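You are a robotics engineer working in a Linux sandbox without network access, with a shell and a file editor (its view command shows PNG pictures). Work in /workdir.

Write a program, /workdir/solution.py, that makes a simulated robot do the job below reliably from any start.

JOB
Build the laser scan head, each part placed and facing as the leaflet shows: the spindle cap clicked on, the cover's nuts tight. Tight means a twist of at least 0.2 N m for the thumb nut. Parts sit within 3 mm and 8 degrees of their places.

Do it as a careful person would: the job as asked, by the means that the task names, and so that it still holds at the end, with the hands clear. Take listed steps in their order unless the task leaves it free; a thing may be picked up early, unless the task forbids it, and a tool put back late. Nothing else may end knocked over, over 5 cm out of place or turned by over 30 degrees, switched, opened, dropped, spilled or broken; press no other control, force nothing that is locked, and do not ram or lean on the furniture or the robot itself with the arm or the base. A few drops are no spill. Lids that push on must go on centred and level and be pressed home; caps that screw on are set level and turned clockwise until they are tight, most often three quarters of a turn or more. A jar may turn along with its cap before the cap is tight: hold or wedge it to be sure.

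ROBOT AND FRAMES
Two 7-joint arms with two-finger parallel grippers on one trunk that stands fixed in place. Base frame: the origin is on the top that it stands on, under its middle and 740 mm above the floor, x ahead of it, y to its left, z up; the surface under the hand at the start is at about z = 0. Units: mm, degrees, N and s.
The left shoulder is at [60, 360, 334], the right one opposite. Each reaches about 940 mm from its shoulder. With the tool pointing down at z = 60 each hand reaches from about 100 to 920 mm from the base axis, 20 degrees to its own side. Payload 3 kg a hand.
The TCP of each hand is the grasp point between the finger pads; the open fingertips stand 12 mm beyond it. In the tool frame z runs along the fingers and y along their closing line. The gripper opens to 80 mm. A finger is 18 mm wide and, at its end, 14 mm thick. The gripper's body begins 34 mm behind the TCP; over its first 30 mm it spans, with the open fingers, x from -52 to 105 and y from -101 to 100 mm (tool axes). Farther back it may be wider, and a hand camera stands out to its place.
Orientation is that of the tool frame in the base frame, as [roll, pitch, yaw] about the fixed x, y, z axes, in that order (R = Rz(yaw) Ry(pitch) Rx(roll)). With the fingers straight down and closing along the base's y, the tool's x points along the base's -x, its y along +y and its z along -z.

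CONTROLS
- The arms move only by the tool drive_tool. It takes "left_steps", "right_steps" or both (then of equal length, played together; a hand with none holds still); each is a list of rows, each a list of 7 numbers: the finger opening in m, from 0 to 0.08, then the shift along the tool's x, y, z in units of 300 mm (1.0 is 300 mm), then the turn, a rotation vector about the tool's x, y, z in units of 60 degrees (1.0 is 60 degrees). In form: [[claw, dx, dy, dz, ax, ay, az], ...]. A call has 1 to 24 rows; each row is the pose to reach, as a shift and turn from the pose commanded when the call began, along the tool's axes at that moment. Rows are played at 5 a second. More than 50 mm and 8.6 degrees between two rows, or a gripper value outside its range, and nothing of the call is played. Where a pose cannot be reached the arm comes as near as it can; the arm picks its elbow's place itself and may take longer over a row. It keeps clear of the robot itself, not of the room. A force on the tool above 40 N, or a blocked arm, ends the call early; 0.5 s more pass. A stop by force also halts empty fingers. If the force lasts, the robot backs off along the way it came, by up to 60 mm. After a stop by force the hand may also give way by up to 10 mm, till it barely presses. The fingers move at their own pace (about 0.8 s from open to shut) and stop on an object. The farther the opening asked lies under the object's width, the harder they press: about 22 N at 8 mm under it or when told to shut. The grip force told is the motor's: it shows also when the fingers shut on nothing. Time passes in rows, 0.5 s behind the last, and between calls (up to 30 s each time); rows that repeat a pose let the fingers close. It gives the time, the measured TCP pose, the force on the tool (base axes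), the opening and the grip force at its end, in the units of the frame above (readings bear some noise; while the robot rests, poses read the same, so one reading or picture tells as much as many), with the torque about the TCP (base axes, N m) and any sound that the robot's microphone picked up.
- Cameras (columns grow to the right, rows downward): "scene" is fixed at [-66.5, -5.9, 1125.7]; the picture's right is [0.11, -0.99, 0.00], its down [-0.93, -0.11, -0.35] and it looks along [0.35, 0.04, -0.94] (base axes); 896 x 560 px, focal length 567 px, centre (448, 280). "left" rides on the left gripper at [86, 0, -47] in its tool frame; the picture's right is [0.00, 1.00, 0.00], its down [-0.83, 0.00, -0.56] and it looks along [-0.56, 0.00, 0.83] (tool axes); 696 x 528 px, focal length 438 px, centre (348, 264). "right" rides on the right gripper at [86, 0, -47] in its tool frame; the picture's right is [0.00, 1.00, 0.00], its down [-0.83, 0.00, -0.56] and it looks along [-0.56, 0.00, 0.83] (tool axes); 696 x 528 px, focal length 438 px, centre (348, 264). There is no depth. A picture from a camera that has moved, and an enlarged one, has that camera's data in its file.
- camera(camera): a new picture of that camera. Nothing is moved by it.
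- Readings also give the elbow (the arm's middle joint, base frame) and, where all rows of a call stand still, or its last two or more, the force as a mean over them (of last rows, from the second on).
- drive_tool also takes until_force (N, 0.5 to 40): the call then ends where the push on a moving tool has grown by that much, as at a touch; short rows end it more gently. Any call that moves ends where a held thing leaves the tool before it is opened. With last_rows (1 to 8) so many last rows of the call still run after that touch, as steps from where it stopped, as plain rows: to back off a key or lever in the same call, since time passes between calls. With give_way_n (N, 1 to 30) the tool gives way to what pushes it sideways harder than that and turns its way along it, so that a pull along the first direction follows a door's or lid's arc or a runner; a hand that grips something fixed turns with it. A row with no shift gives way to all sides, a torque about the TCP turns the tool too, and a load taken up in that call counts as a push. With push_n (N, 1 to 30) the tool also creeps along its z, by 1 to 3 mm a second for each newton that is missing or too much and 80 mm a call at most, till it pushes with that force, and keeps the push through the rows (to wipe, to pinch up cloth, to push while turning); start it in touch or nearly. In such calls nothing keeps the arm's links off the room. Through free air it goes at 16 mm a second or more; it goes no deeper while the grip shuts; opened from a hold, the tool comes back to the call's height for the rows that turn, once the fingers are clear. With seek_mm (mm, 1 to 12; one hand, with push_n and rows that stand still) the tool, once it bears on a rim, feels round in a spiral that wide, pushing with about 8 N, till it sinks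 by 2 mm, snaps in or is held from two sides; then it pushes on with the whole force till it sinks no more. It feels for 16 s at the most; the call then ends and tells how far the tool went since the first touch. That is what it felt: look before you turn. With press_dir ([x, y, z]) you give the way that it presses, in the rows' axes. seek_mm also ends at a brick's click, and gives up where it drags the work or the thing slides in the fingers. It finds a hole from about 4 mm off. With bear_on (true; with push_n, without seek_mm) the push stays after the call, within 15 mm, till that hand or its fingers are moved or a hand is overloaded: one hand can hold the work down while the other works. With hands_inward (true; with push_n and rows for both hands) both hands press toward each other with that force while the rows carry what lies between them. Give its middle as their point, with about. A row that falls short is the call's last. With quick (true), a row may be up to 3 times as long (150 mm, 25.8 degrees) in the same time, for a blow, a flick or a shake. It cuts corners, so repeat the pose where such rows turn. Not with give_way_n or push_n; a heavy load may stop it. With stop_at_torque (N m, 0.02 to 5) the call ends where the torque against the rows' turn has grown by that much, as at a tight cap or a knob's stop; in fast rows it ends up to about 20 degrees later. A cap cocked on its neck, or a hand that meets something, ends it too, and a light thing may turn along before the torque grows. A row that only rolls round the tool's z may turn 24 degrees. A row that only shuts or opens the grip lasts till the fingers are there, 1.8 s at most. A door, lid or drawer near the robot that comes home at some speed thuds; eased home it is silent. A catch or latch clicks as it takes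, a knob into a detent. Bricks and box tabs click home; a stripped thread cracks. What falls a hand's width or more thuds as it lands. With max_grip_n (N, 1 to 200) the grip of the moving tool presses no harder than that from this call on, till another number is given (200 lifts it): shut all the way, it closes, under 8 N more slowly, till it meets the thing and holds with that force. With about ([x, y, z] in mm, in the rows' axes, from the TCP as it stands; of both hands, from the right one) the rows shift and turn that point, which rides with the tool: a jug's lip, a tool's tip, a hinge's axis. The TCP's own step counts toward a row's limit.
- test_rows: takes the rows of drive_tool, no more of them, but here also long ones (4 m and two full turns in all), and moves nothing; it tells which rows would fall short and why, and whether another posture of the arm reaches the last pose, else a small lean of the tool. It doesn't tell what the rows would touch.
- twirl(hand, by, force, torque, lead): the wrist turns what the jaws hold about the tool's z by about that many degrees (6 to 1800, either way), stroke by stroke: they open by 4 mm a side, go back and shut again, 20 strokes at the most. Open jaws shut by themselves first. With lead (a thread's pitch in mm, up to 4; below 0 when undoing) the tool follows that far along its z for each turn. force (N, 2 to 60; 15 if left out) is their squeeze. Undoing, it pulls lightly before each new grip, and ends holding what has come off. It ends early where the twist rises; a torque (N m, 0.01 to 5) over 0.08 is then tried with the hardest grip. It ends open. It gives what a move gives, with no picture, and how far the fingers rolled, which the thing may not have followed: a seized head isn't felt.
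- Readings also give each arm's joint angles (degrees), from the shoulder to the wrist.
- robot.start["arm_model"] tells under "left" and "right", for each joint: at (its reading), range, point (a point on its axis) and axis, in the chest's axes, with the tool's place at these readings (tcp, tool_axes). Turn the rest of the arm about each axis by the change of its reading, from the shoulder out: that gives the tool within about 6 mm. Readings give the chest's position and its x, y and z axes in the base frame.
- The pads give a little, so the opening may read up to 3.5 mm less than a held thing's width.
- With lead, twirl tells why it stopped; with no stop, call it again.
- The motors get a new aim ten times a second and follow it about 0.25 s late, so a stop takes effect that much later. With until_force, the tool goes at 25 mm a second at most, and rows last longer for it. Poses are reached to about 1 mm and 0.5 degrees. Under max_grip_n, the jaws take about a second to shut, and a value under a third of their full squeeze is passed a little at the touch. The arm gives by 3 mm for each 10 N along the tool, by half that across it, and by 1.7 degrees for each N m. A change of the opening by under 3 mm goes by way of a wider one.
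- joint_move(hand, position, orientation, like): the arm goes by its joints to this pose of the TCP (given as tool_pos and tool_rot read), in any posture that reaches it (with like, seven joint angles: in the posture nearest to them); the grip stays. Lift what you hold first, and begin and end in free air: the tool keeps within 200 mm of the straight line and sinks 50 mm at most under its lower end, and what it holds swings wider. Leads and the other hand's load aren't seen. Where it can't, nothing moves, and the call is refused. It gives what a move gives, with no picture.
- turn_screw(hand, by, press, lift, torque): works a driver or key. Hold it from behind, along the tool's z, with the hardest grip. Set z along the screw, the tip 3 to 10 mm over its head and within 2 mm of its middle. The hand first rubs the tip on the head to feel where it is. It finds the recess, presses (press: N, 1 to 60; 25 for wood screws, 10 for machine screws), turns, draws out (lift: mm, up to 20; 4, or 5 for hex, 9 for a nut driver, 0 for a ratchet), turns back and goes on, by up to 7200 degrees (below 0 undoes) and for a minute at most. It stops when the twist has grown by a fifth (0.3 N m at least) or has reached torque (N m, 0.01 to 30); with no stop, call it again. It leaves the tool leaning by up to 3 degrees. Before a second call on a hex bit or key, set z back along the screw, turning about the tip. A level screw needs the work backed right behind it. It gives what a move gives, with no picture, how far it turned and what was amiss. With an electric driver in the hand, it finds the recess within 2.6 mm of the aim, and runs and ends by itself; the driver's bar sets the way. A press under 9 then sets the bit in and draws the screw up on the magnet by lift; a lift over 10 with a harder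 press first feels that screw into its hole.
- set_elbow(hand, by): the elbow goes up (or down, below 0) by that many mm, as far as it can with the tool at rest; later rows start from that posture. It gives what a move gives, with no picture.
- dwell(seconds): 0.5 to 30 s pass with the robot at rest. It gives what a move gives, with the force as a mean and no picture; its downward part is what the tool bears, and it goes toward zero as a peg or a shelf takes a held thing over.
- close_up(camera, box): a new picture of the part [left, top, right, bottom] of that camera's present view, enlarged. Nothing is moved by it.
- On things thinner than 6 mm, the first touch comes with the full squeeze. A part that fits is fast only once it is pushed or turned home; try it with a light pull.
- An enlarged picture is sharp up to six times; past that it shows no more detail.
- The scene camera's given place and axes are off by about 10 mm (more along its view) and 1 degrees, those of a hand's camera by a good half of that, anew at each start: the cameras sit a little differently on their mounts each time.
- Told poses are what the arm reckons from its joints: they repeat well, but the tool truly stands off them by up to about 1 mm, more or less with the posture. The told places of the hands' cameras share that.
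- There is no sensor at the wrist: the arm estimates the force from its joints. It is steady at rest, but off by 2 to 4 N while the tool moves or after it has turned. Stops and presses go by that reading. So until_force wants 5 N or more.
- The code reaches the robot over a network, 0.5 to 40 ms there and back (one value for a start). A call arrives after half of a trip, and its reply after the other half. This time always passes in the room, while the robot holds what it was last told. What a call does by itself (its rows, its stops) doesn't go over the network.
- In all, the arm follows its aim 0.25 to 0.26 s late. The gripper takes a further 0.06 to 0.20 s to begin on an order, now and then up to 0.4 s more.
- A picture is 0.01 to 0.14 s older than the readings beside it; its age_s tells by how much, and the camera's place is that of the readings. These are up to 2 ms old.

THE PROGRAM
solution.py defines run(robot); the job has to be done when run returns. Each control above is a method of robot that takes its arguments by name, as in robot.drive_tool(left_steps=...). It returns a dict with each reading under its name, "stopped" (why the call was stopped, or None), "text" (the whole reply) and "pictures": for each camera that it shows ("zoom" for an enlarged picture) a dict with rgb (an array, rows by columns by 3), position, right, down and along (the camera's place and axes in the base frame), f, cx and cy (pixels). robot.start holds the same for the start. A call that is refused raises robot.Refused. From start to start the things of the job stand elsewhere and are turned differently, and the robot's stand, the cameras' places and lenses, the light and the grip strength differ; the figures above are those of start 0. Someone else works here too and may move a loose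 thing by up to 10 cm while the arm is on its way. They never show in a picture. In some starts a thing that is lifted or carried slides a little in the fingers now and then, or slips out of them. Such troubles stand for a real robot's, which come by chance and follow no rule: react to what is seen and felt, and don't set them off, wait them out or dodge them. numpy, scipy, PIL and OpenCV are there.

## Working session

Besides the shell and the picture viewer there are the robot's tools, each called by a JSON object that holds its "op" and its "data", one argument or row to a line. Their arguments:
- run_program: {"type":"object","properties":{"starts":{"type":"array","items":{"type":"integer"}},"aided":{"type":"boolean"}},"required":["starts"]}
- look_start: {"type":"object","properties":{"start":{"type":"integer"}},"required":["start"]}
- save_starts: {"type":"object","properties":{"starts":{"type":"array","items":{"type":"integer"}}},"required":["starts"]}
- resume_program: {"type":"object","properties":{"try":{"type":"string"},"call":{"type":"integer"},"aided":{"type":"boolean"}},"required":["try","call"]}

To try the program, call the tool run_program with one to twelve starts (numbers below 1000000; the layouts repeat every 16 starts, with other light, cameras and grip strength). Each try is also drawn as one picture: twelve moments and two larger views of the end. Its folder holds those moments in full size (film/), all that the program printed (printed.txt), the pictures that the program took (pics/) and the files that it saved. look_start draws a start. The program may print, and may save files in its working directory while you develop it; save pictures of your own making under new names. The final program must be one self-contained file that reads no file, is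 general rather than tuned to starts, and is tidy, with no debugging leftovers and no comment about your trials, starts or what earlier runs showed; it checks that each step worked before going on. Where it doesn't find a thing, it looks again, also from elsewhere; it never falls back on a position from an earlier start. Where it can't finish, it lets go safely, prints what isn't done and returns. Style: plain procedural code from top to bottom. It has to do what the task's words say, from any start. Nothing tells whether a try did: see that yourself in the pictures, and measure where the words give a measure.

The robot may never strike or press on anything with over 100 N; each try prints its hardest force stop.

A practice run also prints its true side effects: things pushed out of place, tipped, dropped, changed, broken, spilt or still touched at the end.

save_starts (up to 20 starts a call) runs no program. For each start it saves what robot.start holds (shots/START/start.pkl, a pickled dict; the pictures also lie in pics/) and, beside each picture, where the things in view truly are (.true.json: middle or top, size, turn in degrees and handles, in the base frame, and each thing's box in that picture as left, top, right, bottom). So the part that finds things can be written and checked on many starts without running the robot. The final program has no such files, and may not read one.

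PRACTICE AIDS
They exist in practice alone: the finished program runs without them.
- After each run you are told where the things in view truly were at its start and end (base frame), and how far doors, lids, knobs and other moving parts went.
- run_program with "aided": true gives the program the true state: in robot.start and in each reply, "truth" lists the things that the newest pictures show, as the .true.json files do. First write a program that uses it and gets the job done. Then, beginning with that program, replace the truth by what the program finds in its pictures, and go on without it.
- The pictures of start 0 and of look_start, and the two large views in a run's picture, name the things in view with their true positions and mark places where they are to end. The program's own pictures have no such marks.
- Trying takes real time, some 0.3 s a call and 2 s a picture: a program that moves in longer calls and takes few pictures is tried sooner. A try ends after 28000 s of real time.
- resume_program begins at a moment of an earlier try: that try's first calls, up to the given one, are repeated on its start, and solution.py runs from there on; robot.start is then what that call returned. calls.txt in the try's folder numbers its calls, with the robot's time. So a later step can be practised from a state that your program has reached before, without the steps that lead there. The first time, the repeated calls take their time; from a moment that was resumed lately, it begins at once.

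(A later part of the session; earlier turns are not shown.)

```bash
cd /workdir && wc -l solution.py && python dev/lint.py && grep -c DEV solution.py; ls runs | tail -5; cp solution.py solution_final_v1.py
```

```text
2028 solution.py
longest [131, 131, 131, 131, 131, 131, 132, 132, 132, 133] 0
0
034_start117
034_start118
034_start119
034_start124
034_start130
```

{"op": "run_program", "data": {
  "starts": [120,121,122,123,125,126]
}}

```text
start 120: the simulator could not run this start; take another

start 121: the program ran to its end; ended at 785 s after 521 calls; force stops 2, the hardest at 40 N; side effects: none; picture: runs/035_start121/film.png
truly, at the start (base frame, mm): scan head chassis middle [263.0, 90.0, 36.0], turned -164.0 degrees; laser module middle [508.0, 287.0, 21.0], turned -13.0 degrees; collimator lens middle [508.0, -67.0, 21.0], turned -43.0 degrees; slit plate middle [370.0, 303.0, 21.0], turned 57.0 degrees; beam shaper middle [505.0, 141.0, 18.0], turned 93.0 degrees; corner mirror middle [459.0, 221.0, 20.0], turned -139.0 degrees; scan lens middle [521.0, 354.0, 18.0], turned 98.0 degrees; sloped mirror middle [199.0, 539.0, 18.0], turned -143.0 degrees; beam sensor middle [348.0, 252.0, 16.0], turned 124.0 degrees; polygon mirror middle [417.0, 376.0, 7.0], turned 61.0 degrees; clear cover middle [291.0, -298.0, 12.0], turned -102.0 degrees; spindle cap middle [173.0, 327.0, 8.0], turned -15.0 degrees; thumb nut middle [519.0, -305.0, 9.0], turned -74.0 degrees; thumb nut middle [491.0, -141.0, 9.0], turned -122.0 degrees; leaflet middle [653.0, 28.0, 133.0], turned -88.0 degrees
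truly, at the end (base frame, mm): scan head chassis middle [262.0, 90.0, 36.0], turned -164.0 degrees; laser module middle [356.0, 66.0, 35.0], turned -163.0 degrees; collimator lens middle [307.0, 52.0, 35.0], turned 17.0 degrees; slit plate middle [270.0, 41.0, 35.0], turned 16.0 degrees; beam shaper middle [234.0, 30.0, 32.0], turned -164.0 degrees; corner mirror middle [190.0, 17.0, 34.0], turned -164.0 degrees; scan lens middle [240.0, 121.0, 32.0], turned -164.0 degrees; sloped mirror middle [292.0, 136.0, 32.0], turned -164.0 degrees; beam sensor middle [335.0, 164.0, 30.0], turned -164.0 degrees; polygon mirror middle [175.0, 102.0, 39.0], turned -44.0 degrees; clear cover middle [262.0, 90.0, 74.0], turned -164.0 degrees; spindle cap middle [175.0, 102.0, 54.0], turned 27.0 degrees; thumb nut middle [385.0, 126.0, 75.0], turned 169.0 degrees; thumb nut middle [139.0, 54.0, 75.0], turned 160.0 degrees
The scan head is built.

start 122: the program ran to its end; ended at 783 s after 508 calls; force stops 0; side effects: none; picture: runs/035_start122/film.png
truly, at the start (base frame, mm): scan head chassis middle [236.0, -74.0, 36.0], turned 0.0 degrees; laser module middle [355.0, 231.0, 21.0], turned -127.0 degrees; collimator lens middle [424.0, -10.0, 21.0], turned -17.0 degrees; slit plate middle [258.0, 76.0, 21.0], turned -109.0 degrees; beam shaper middle [399.0, 368.0, 18.0], turned -5.0 degrees; corner mirror middle [450.0, 176.0, 20.0], turned -44.0 degrees; scan lens middle [272.0, 161.0, 18.0], turned -79.0 degrees; sloped mirror middle [478.0, 270.0, 18.0], turned 92.0 degrees; beam sensor middle [364.0, 155.0, 16.0], turned 145.0 degrees; polygon mirror middle [157.0, 250.0, 7.0], turned 22.0 degrees; clear cover middle [317.0, -293.0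, 12.0], turned -5.0 degrees; spindle cap middle [530.0, 157.0, 8.0], turned 171.0 degrees; thumb nut middle [515.0, -330.0, 9.0], turned 68.0 degrees; thumb nut middle [521.0, -182.0, 9.0], turned 115.0 degrees; leaflet middle [664.0, 31.0, 133.0], turned -90.0 degrees
truly, at the end (base frame, mm): scan head chassis middle [235.0, -74.0, 36.0], turned 0.0 degrees; laser module middle [153.0, -23.0, 35.0], turned 0.0 degrees; collimator lens middle [204.0, -24.0, 35.0], turned 0.0 degrees; slit plate middle [242.0, -24.0, 35.0], turned 180.0 degrees; beam shaper middle [280.0, -25.0, 32.0], turned 0.0 degrees; corner mirror middle [325.0, -24.0, 34.0], turned 0.0 degrees; scan lens middle [247.0, -110.0, 32.0], turned 180.0 degrees; sloped mirror middle [193.0, -110.0, 32.0], turned 0.0 degrees; beam sensor middle [144.0, -123.0, 30.0], turned 0.0 degrees; polygon mirror middle [315.0, -110.0, 39.0], turned -60.0 degrees; clear cover middle [236.0, -73.0, 74.0], turned 0.0 degrees; spindle cap middle [315.0, -111.0, 54.0], turned 145.0 degrees; thumb nut middle [363.0, -75.0, 75.0], turned -94.0 degrees; thumb nut middle [107.0, -73.0, 75.0], turned -106.0 degrees
The scan head is built.

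start 123: the program ran to its end; ended at 718 s after 464 calls; force stops 0; side effects: none; picture: runs/035_start123/film.png
truly, at the start (base frame, mm): scan head chassis middle [382.0, -46.0, 36.0], turned -118.0 degrees; laser module middle [420.0, 206.0, 21.0], turned 160.0 degrees; collimator lens middle [97.0, 72.0, 21.0], turned 36.0 degrees; slit plate middle [307.0, 254.0, 21.0], turned 70.0 degrees; beam shaper middle [175.0, 222.0, 18.0], turned -51.0 degrees; corner mirror middle [310.0, 404.0, 20.0], turned -103.0 degrees; scan lens middle [382.0, 279.0, 18.0], turned 3.0 degrees; sloped mirror middle [243.0, 198.0, 18.0], turned 10.0 degrees; beam sensor middle [323.0, 190.0, 16.0], turned -149.0 degrees; polygon mirror middle [167.0, -30.0, 7.0], turned -134.0 degrees; clear cover middle [230.0, -416.0, 12.0], turned -80.0 degrees; spindle cap middle [240.0, 430.0, 8.0], turned -2.0 degrees; thumb nut middle [585.0, -429.0, 9.0], turned -127.0 degrees; thumb nut middle [549.0, -294.0, 9.0], turned -124.0 degrees; leaflet middle [664.0, -41.0, 133.0], turned -91.0 degrees
truly, at the end (base frame, mm): scan head chassis middle [381.0, -47.0, 36.0], turned -118.0 degrees; laser module middle [464.0, 3.0, 35.0], turned -118.0 degrees; collimator lens middle [440.0, -42.0, 35.0], turned -118.0 degrees; slit plate middle [422.0, -75.0, 35.0], turned 62.0 degrees; beam shaper middle [404.0, -108.0, 32.0], turned -118.0 degrees; corner mirror middle [383.0, -149.0, 34.0], turned -118.0 degrees; scan lens middle [344.0, -40.0, 32.0], turned 62.0 degrees; sloped mirror middle [369.0, 7.0, 32.0], turned -118.0 degrees; beam sensor middle [379.0, 57.0, 30.0], turned -118.0 degrees; polygon mirror middle [311.0, -100.0, 39.0], turned -118.0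 degrees; clear cover middle [381.0, -47.0, 74.0], turned -118.0 degrees; spindle cap middle [311.0, -100.0, 54.0], turned 87.0 degrees; thumb nut middle [441.0, 66.0, 75.0], turned 25.0 degrees; thumb nut middle [320.0, -159.0, 75.0], turned 95.0 degrees
The scan head is built.

start 125: the program ran to its end; ended at 801 s after 474 calls; force stops 0; side effects: none; picture: runs/035_start125/film.png
truly, at the start (base frame, mm): scan head chassis middle [240.0, -181.0, 36.0], turned -6.0 degrees; laser module middle [411.0, 101.0, 21.0], turned -46.0 degrees; collimator lens middle [519.0, 340.0, 21.0], turned 154.0 degrees; slit plate middle [283.0, 307.0, 21.0], turned 59.0 degrees; beam shaper middle [217.0, 341.0, 18.0], turned 167.0 degrees; corner mirror middle [342.0, -26.0, 20.0], turned 55.0 degrees; scan lens middle [310.0, 126.0, 18.0], turned -137.0 degrees; sloped mirror middle [476.0, 211.0, 18.0], turned 169.0 degrees; beam sensor middle [248.0, 225.0, 16.0], turned 22.0 degrees; polygon mirror middle [169.0, 119.0, 7.0], turned -58.0 degrees; clear cover middle [241.0, -461.0, 12.0], turned 95.0 degrees; spindle cap middle [311.0, 368.0, 8.0], turned 120.0 degrees; thumb nut middle [458.0, -300.0, 9.0], turned 157.0 degrees; thumb nut middle [482.0, -169.0, 9.0], turned -101.0 degrees; leaflet middle [651.0, -92.0, 133.0], turned -86.0 degrees
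truly, at the end (base frame, mm): scan head chassis middle [240.0, -180.0, 36.0], turned -6.0 degrees; laser module middle [163.0, -122.0, 35.0], turned -6.0 degrees; collimator lens middle [213.0, -127.0, 35.0], turned -6.0 degrees; slit plate middle [252.0, -130.0, 35.0], turned -6.0 degrees; beam shaper middle [289.0, -134.0, 32.0], turned 174.0 degrees; corner mirror middle [335.0, -139.0, 34.0], turned -6.0 degrees; scan lens middle [248.0, -217.0, 32.0], turned 174.0 degrees; sloped mirror middle [195.0, -211.0, 32.0], turned -6.0 degrees; beam sensor middle [145.0, -220.0, 30.0], turned -6.0 degrees; polygon mirror middle [316.0, -224.0, 39.0], turned -66.0 degrees; clear cover middle [241.0, -180.0, 74.0], turned -6.0 degrees; spindle cap middle [316.0, -223.0, 54.0], turned 13.0 degrees; thumb nut middle [368.0, -193.0, 75.0], turned -89.0 degrees; thumb nut middle [113.0, -166.0, 75.0], turned 16.0 degrees
The scan head is built.

start 126: the program ran to its end; ended at 793 s after 497 calls; force stops 1, the hardest at 40 N; side effects: none; picture: runs/035_start126/film.png
truly, at the start (base frame, mm): scan head chassis middle [240.0, -67.0, 36.0], turned -107.0 degrees; laser module middle [277.0, 193.0, 21.0], turned -6.0 degrees; collimator lens middle [413.0, 86.0, 21.0], turned -101.0 degrees; slit plate middle [411.0, 212.0, 21.0], turned -25.0 degrees; beam shaper middle [204.0, 311.0, 18.0], turned 130.0 degrees; corner mirror middle [374.0, 336.0, 20.0], turned -135.0 degrees; scan lens middle [433.0, -48.0, 18.0], turned -29.0 degrees; sloped mirror middle [185.0, 133.0, 18.0], turned 87.0 degrees; beam sensor middle [337.0, 397.0, 16.0], turned 61.0 degrees; polygon mirror middle [499.0, 36.0, 7.0], turned 24.0 degrees; clear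 cover middle [291.0, -424.0, 12.0], turned 112.0 degrees; spindle cap middle [119.0, 189.0, 8.0], turned 71.0 degrees; thumb nut middle [519.0, -275.0, 9.0], turned -150.0 degrees; thumb nut middle [582.0, -438.0, 9.0], turned -98.0 degrees; leaflet middle [666.0, -94.0, 133.0], turned -90.0 degrees
truly, at the end (base frame, mm): scan head chassis middle [240.0, -67.0, 36.0], turned -107.0 degrees; laser module middle [311.0, -2.0, 35.0], turned -107.0 degrees; collimator lens middle [296.0, -51.0, 35.0], turned -107.0 degrees; slit plate middle [286.0, -88.0, 35.0], turned -107.0 degrees; beam shaper middle [275.0, -123.0, 32.0], turned -107.0 degrees; corner mirror middle [262.0, -168.0, 34.0], turned -106.0 degrees; scan lens middle [202.0, -69.0, 32.0], turned -107.0 degrees; sloped mirror middle [217.0, -16.0, 32.0], turned -107.0 degrees; beam sensor middle [218.0, 34.0, 30.0], turned -107.0 degrees; polygon mirror middle [183.0, -134.0, 39.0], turned 13.0 degrees; clear cover middle [239.0, -67.0, 74.0], turned -106.0 degrees; spindle cap middle [182.0, -134.0, 54.0], turned 137.0 degrees; thumb nut middle [276.0, 55.0, 75.0], turned 32.0 degrees; thumb nut middle [203.0, -190.0, 75.0], turned 26.0 degrees
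The scan head is built.
```

View /workdir/runs/035_start121/film.png

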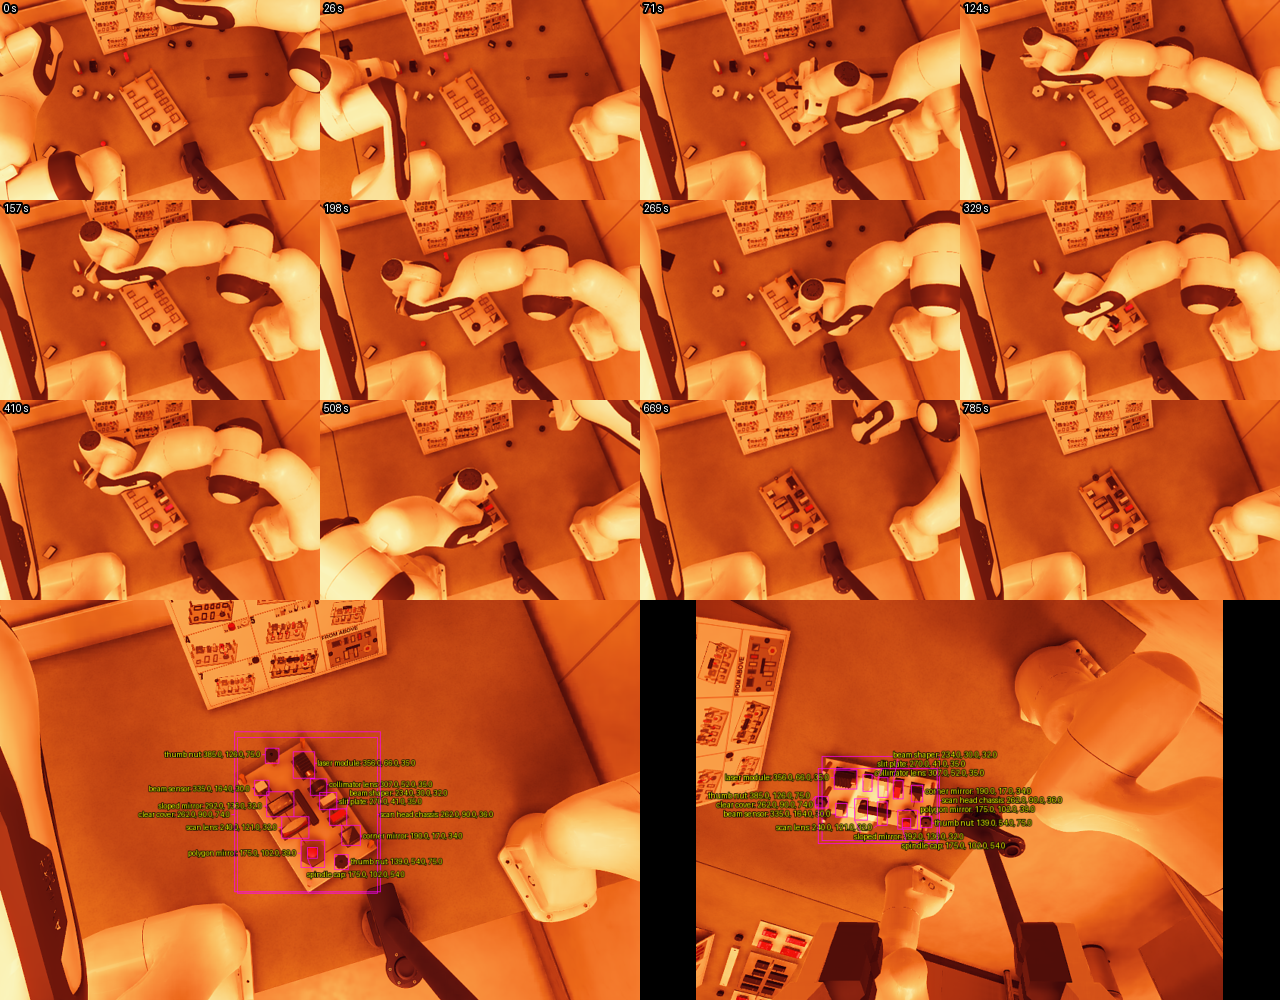

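```bash
cd /workdir && cmp solution.py solution_final_v1.py && echo same; ls runs/035_start121; head -5 runs/035_start121/calls.txt | cut -c1-300; for s in 121 126; do echo == $s; grep -n -i "force\|stop" runs/035_start$s/calls.txt | cut -c1-260 | grep -v "until_force\|stop_at_torque" | head; done
```

```text
same
calls.txt
film
film.png
pics
printed.txt
solution.py
1 1.4 s drive_tool
2 2.7 s drive_tool
3 4.6 s joint_move
4 6.4 s joint_move
5 8.2 s joint_move
== 121
== 126
```

{"op": "run_program", "data": {
  "starts": [127,128,129,131,132,133,134]
}}

```text
start 127: the program ran to its end; ended at 774 s after 501 calls; force stops 0; side effects: none; picture: runs/036_start127/film.png
truly, at the start (base frame, mm): scan head chassis middle [228.0, -83.0, 36.0], turned -145.0 degrees; laser module middle [279.0, 187.0, 21.0], turned -122.0 degrees; collimator lens middle [438.0, -72.0, 21.0], turned 125.0 degrees; slit plate middle [152.0, 201.0, 21.0], turned 136.0 degrees; beam shaper middle [504.0, -129.0, 18.0], turned -66.0 degrees; corner mirror middle [227.0, 404.0, 20.0], turned -77.0 degrees; scan lens middle [420.0, -131.0, 18.0], turned 0.0 degrees; sloped mirror middle [371.0, 312.0, 18.0], turned -14.0 degrees; beam sensor middle [455.0, 292.0, 16.0], turned 107.0 degrees; polygon mirror middle [354.0, 221.0, 7.0], turned 41.0 degrees; clear cover middle [328.0, -455.0, 12.0], turned 127.0 degrees; spindle cap middle [183.0, 266.0, 8.0], turned 166.0 degrees; thumb nut middle [510.0, -192.0, 9.0], turned -83.0 degrees; thumb nut middle [524.0, -255.0, 9.0], turned 33.0 degrees; leaflet middle [662.0, -73.0, 133.0], turned -88.0 degrees
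truly, at the end (base frame, mm): scan head chassis middle [227.0, -82.0, 36.0], turned -144.0 degrees; laser module middle [324.0, -75.0, 35.0], turned -144.0 degrees; collimator lens middle [283.0, -104.0, 35.0], turned 36.0 degrees; slit plate middle [252.0, -126.0, 35.0], turned -144.0 degrees; beam shaper middle [221.0, -148.0, 32.0], turned -144.0 degrees; corner mirror middle [183.0, -176.0, 34.0], turned -144.0 degrees; scan lens middle [197.0, -60.0, 32.0], turned 36.0 degrees; sloped mirror middle [240.0, -29.0, 32.0], turned -144.0 degrees; beam sensor middle [272.0, 11.0, 30.0], turned -144.0 degrees; polygon mirror middle [141.0, -100.0, 39.0], turned -25.0 degrees; clear cover middle [228.0, -83.0, 74.0], turned -144.0 degrees; spindle cap middle [141.0, -100.0, 54.0], turned 120.0 degrees; thumb nut middle [123.0, -157.0, 75.0], turned -14.0 degrees; thumb nut middle [331.0, -8.0, 75.0], turned -132.0 degrees
The scan head is built.

start 128: the program ran to its end; ended at 859 s after 552 calls; force stops 1, the hardest at 40 N; side effects: none; picture: runs/036_start128/film.png
truly, at the start (base frame, mm): scan head chassis middle [218.0, -58.0, 36.0], turned 170.0 degrees; laser module middle [358.0, 304.0, 21.0], turned 80.0 degrees; collimator lens middle [252.0, 109.0, 21.0], turned -53.0 degrees; slit plate middle [145.0, 120.0, 21.0], turned -14.0 degrees; beam shaper middle [237.0, 336.0, 18.0], turned -7.0 degrees; corner mirror middle [177.0, 185.0, 20.0], turned 56.0 degrees; scan lens middle [460.0, 202.0, 18.0], turned 111.0 degrees; sloped mirror middle [374.0, 456.0, 18.0], turned 40.0 degrees; beam sensor middle [420.0, 268.0, 16.0], turned 110.0 degrees; polygon mirror middle [507.0, 273.0, 7.0], turned 36.0 degrees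; clear cover middle [283.0, -386.0, 12.0], turned 60.0 degrees; spindle cap middle [294.0, 383.0, 8.0], turned -99.0 degrees; thumb nut middle [500.0, -366.0, 9.0], turned 112.0 degrees; thumb nut middle [471.0, -201.0, 9.0], turned -38.0 degrees; leaflet middle [631.0, -68.0, 133.0], turned -96.0 degrees
truly, at the end (base frame, mm): scan head chassis middle [215.0, -59.0, 36.0], turned 171.0 degrees; laser module middle [289.0, -121.0, 35.0], turned 171.0 degrees; collimator lens middle [239.0, -113.0, 35.0], turned -9.0 degrees; slit plate middle [201.0, -107.0, 35.0], turned -9.0 degrees; beam shaper middle [163.0, -101.0, 32.0], turned -10.0 degrees; corner mirror middle [118.0, -93.0, 34.0], turned 171.0 degrees; scan lens middle [209.0, -21.0, 32.0], turned 171.0 degrees; sloped mirror middle [262.0, -30.0, 32.0], turned 170.0 degrees; beam sensor middle [313.0, -24.0, 30.0], turned 171.0 degrees; polygon mirror middle [142.0, -10.0, 39.0], turned 171.0 degrees; clear cover middle [216.0, -59.0, 74.0], turned -10.0 degrees; spindle cap middle [142.0, -10.0, 54.0], turned -7.0 degrees; thumb nut middle [89.0, -38.0, 75.0], turned -35.0 degrees; thumb nut middle [341.0, -79.0, 75.0], turned 116.0 degrees
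The scan head is built.

start 129: the program ran to its end; ended at 794 s after 507 calls; force stops 1, the hardest at 40 N; side effects: none; picture: runs/036_start129/film.png
truly, at the start (base frame, mm): scan head chassis middle [337.0, -59.0, 36.0], turned -92.0 degrees; laser module middle [375.0, 430.0, 21.0], turned 151.0 degrees; collimator lens middle [291.0, 120.0, 21.0], turned -94.0 degrees; slit plate middle [481.0, 152.0, 21.0], turned 104.0 degrees; beam shaper middle [420.0, 259.0, 18.0], turned -70.0 degrees; corner mirror middle [478.0, 217.0, 20.0], turned -84.0 degrees; scan lens middle [274.0, 313.0, 18.0], turned 157.0 degrees; sloped mirror middle [100.0, 25.0, 18.0], turned 69.0 degrees; beam sensor middle [136.0, 257.0, 16.0], turned 101.0 degrees; polygon mirror middle [485.0, -42.0, 7.0], turned -85.0 degrees; clear cover middle [295.0, -399.0, 12.0], turned -93.0 degrees; spindle cap middle [106.0, 94.0, 8.0], turned -28.0 degrees; thumb nut middle [566.0, -271.0, 9.0], turned 141.0 degrees; thumb nut middle [576.0, -378.0, 9.0], turned 13.0 degrees; leaflet middle [656.0, 46.0, 133.0], turned -86.0 degrees
truly, at the end (base frame, mm): scan head chassis middle [337.0, -58.0, 36.0], turned -92.0 degrees; laser module middle [390.0, 23.0, 35.0], turned -92.0 degrees; collimator lens middle [388.0, -28.0, 35.0], turned -92.0 degrees; slit plate middle [386.0, -66.0, 35.0], turned 88.0 degrees; beam shaper middle [385.0, -104.0, 32.0], turned -92.0 degrees; corner mirror middle [384.0, -150.0, 34.0], turned -92.0 degrees; scan lens middle [301.0, -69.0, 32.0], turned 88.0 degrees; sloped mirror middle [302.0, -14.0, 32.0], turned -92.0 degrees; beam sensor middle [290.0, 35.0, 30.0], turned -93.0 degrees; polygon mirror middle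 [298.0, -137.0, 39.0], turned -92.0 degrees; clear cover middle [337.0, -58.0, 74.0], turned -92.0 degrees; spindle cap middle [298.0, -137.0, 54.0], turned -140.0 degrees; thumb nut middle [332.0, -186.0, 75.0], turned -30.0 degrees; thumb nut middle [341.0, 70.0, 75.0], turned -75.0 degrees
The scan head is built.

start 131: the program ran to its end; ended at 1184 s after 871 calls; force stops 1, the hardest at 40 N; side effects: none; picture: runs/036_start131/film.png
truly, at the start (base frame, mm): scan head chassis middle [321.0, -63.0, 36.0], turned -87.0 degrees; laser module middle [445.0, 326.0, 21.0], turned -20.0 degrees; collimator lens middle [454.0, 68.0, 21.0], turned 150.0 degrees; slit plate middle [132.0, 221.0, 21.0], turned 25.0 degrees; beam shaper middle [150.0, -8.0, 18.0], turned -106.0 degrees; corner mirror middle [188.0, 77.0, 20.0], turned 103.0 degrees; scan lens middle [389.0, 399.0, 18.0], turned 144.0 degrees; sloped mirror middle [321.0, 200.0, 18.0], turned -99.0 degrees; beam sensor middle [300.0, 151.0, 16.0], turned -172.0 degrees; polygon mirror middle [499.0, 155.0, 7.0], turned 144.0 degrees; clear cover middle [339.0, -427.0, 12.0], turned -94.0 degrees; spindle cap middle [129.0, 85.0, 8.0], turned -35.0 degrees; thumb nut middle [171.0, -84.0, 9.0], turned 37.0 degrees; thumb nut middle [212.0, -263.0, 9.0], turned -82.0 degrees; leaflet middle [622.0, -124.0, 133.0], turned -93.0 degrees
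truly, at the end (base frame, mm): scan head chassis middle [321.0, -62.0, 36.0], turned -86.0 degrees; laser module middle [365.0, 24.0, 35.0], turned -86.0 degrees; collimator lens middle [369.0, -27.0, 35.0], turned -86.0 degrees; slit plate middle [371.0, -65.0, 35.0], turned -87.0 degrees; beam shaper middle [373.0, -103.0, 32.0], turned -86.0 degrees; corner mirror middle [376.0, -149.0, 34.0], turned -86.0 degrees; scan lens middle [285.0, -77.0, 32.0], turned 94.0 degrees; sloped mirror middle [282.0, -23.0, 32.0], turned -87.0 degrees; beam sensor middle [265.0, 25.0, 30.0], turned -86.0 degrees; polygon mirror middle [290.0, -145.0, 39.0], turned 154.0 degrees; clear cover middle [321.0, -63.0, 74.0], turned -86.0 degrees; spindle cap middle [290.0, -144.0, 54.0], turned -69.0 degrees; thumb nut middle [312.0, 65.0, 75.0], turned -160.0 degrees; thumb nut middle [329.0, -190.0, 75.0], turned 81.0 degrees
The scan head is built.

start 132: the program ran to its end; ended at 708 s after 474 calls; force stops 1, the hardest at 40 N; side effects: none; picture: runs/036_start132/film.png
truly, at the start (base frame, mm): scan head chassis middle [283.0, -35.0, 36.0], turned 77.0 degrees; laser module middle [471.0, 71.0, 21.0], turned 135.0 degrees; collimator lens middle [444.0, 216.0, 21.0], turned 22.0 degrees; slit plate middle [504.0, 174.0, 21.0], turned 71.0 degrees; beam shaper middle [502.0, -34.0, 18.0], turned 38.0 degrees; corner mirror middle [245.0, 229.0, 20.0], turned -102.0 degrees; scan lens middle [368.0, 254.0, 18.0], turned 75.0 degrees; sloped mirror middle [227.0, 331.0, 18.0], turned 174.0 degrees; beam sensor middle [186.0, 170.0, 16.0], turned -163.0 degrees; polygon mirror middle [485.0, -130.0, 7.0], turned 174.0 degrees; clear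 cover middle [340.0, -486.0, 12.0], turned -177.0 degrees; spindle cap middle [539.0, 341.0, 8.0], turned -99.0 degrees; thumb nut middle [365.0, -308.0, 9.0], turned -4.0 degrees; thumb nut middle [420.0, -267.0, 9.0], turned -143.0 degrees; leaflet middle [655.0, -44.0, 133.0], turned -86.0 degrees
truly, at the end (base frame, mm): scan head chassis middle [283.0, -34.0, 36.0], turned 77.0 degrees; laser module middle [217.0, -104.0, 35.0], turned 77.0 degrees; collimator lens middle [228.0, -54.0, 35.0], turned -103.0 degrees; slit plate middle [236.0, -17.0, 35.0], turned -103.0 degrees; beam shaper middle [245.0, 20.0, 32.0], turned 77.0 degrees; corner mirror middle [255.0, 65.0, 34.0], turned 77.0 degrees; scan lens middle [321.0, -30.0, 32.0], turned 77.0 degrees; sloped mirror middle [309.0, -83.0, 32.0], turned 77.0 degrees; beam sensor middle [312.0, -134.0, 30.0], turned 77.0 degrees; polygon mirror middle [336.0, 36.0, 39.0], turned 137.0 degrees; clear cover middle [283.0, -34.0, 74.0], turned -103.0 degrees; spindle cap middle [336.0, 36.0, 54.0], turned -149.0 degrees; thumb nut middle [255.0, -159.0, 75.0], turned 167.0 degrees; thumb nut middle [312.0, 91.0, 75.0], turned 69.0 degrees
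The scan head is built.

start 133: the program ran to its end; ended at 859 s after 567 calls; force stops 0; side effects: none; picture: runs/036_start133/film.png
truly, at the start (base frame, mm): scan head chassis middle [263.0, 24.0, 36.0], turned 141.0 degrees; laser module middle [542.0, 318.0, 21.0], turned -33.0 degrees; collimator lens middle [420.0, 376.0, 21.0], turned 77.0 degrees; slit plate middle [261.0, 349.0, 21.0], turned 176.0 degrees; beam shaper middle [356.0, 391.0, 18.0], turned -112.0 degrees; corner mirror middle [175.0, 508.0, 20.0], turned -126.0 degrees; scan lens middle [342.0, 257.0, 18.0], turned 73.0 degrees; sloped mirror middle [265.0, 227.0, 18.0], turned -37.0 degrees; beam sensor middle [476.0, 431.0, 16.0], turned 117.0 degrees; polygon mirror middle [444.0, 299.0, 7.0], turned -13.0 degrees; clear cover middle [243.0, -339.0, 12.0], turned -107.0 degrees; spindle cap middle [212.0, 230.0, 8.0], turned 153.0 degrees; thumb nut middle [494.0, -264.0, 9.0], turned -88.0 degrees; thumb nut middle [509.0, -29.0, 9.0], turned 110.0 degrees; leaflet middle [657.0, -22.0, 133.0], turned -90.0 degrees
truly, at the end (base frame, mm): scan head chassis middle [262.0, 24.0, 36.0], turned 142.0 degrees; laser module middle [297.0, -67.0, 35.0], turned 141.0 degrees; collimator lens middle [257.0, -35.0, 35.0], turned -39.0 degrees; slit plate middle [227.0, -11.0, 35.0], turned 142.0 degrees; beam shaper middle [197.0, 13.0, 32.0], turned 142.0 degrees; corner mirror middle [161.0, 41.0, 34.0], turned 141.0 degrees; scan lens middle [275.0, 60.0, 32.0], turned 142.0 degrees; sloped mirror middle [318.0, 26.0, 32.0], turned 142.0 degrees; beam sensor middle [365.0, 7.0, 30.0], turned 142.0 degrees; polygon mirror middle [222.0, 102.0, 39.0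], turned -39.0 degrees; clear cover middle [263.0, 24.0, 74.0], turned 142.0 degrees; spindle cap middle [222.0, 102.0, 54.0], turned 158.0 degrees; thumb nut middle [162.0, 104.0, 75.0], turned 175.0 degrees; thumb nut middle [363.0, -55.0, 75.0], turned -132.0 degrees
The scan head is built.

start 134: the simulator could not run this start; take another
```

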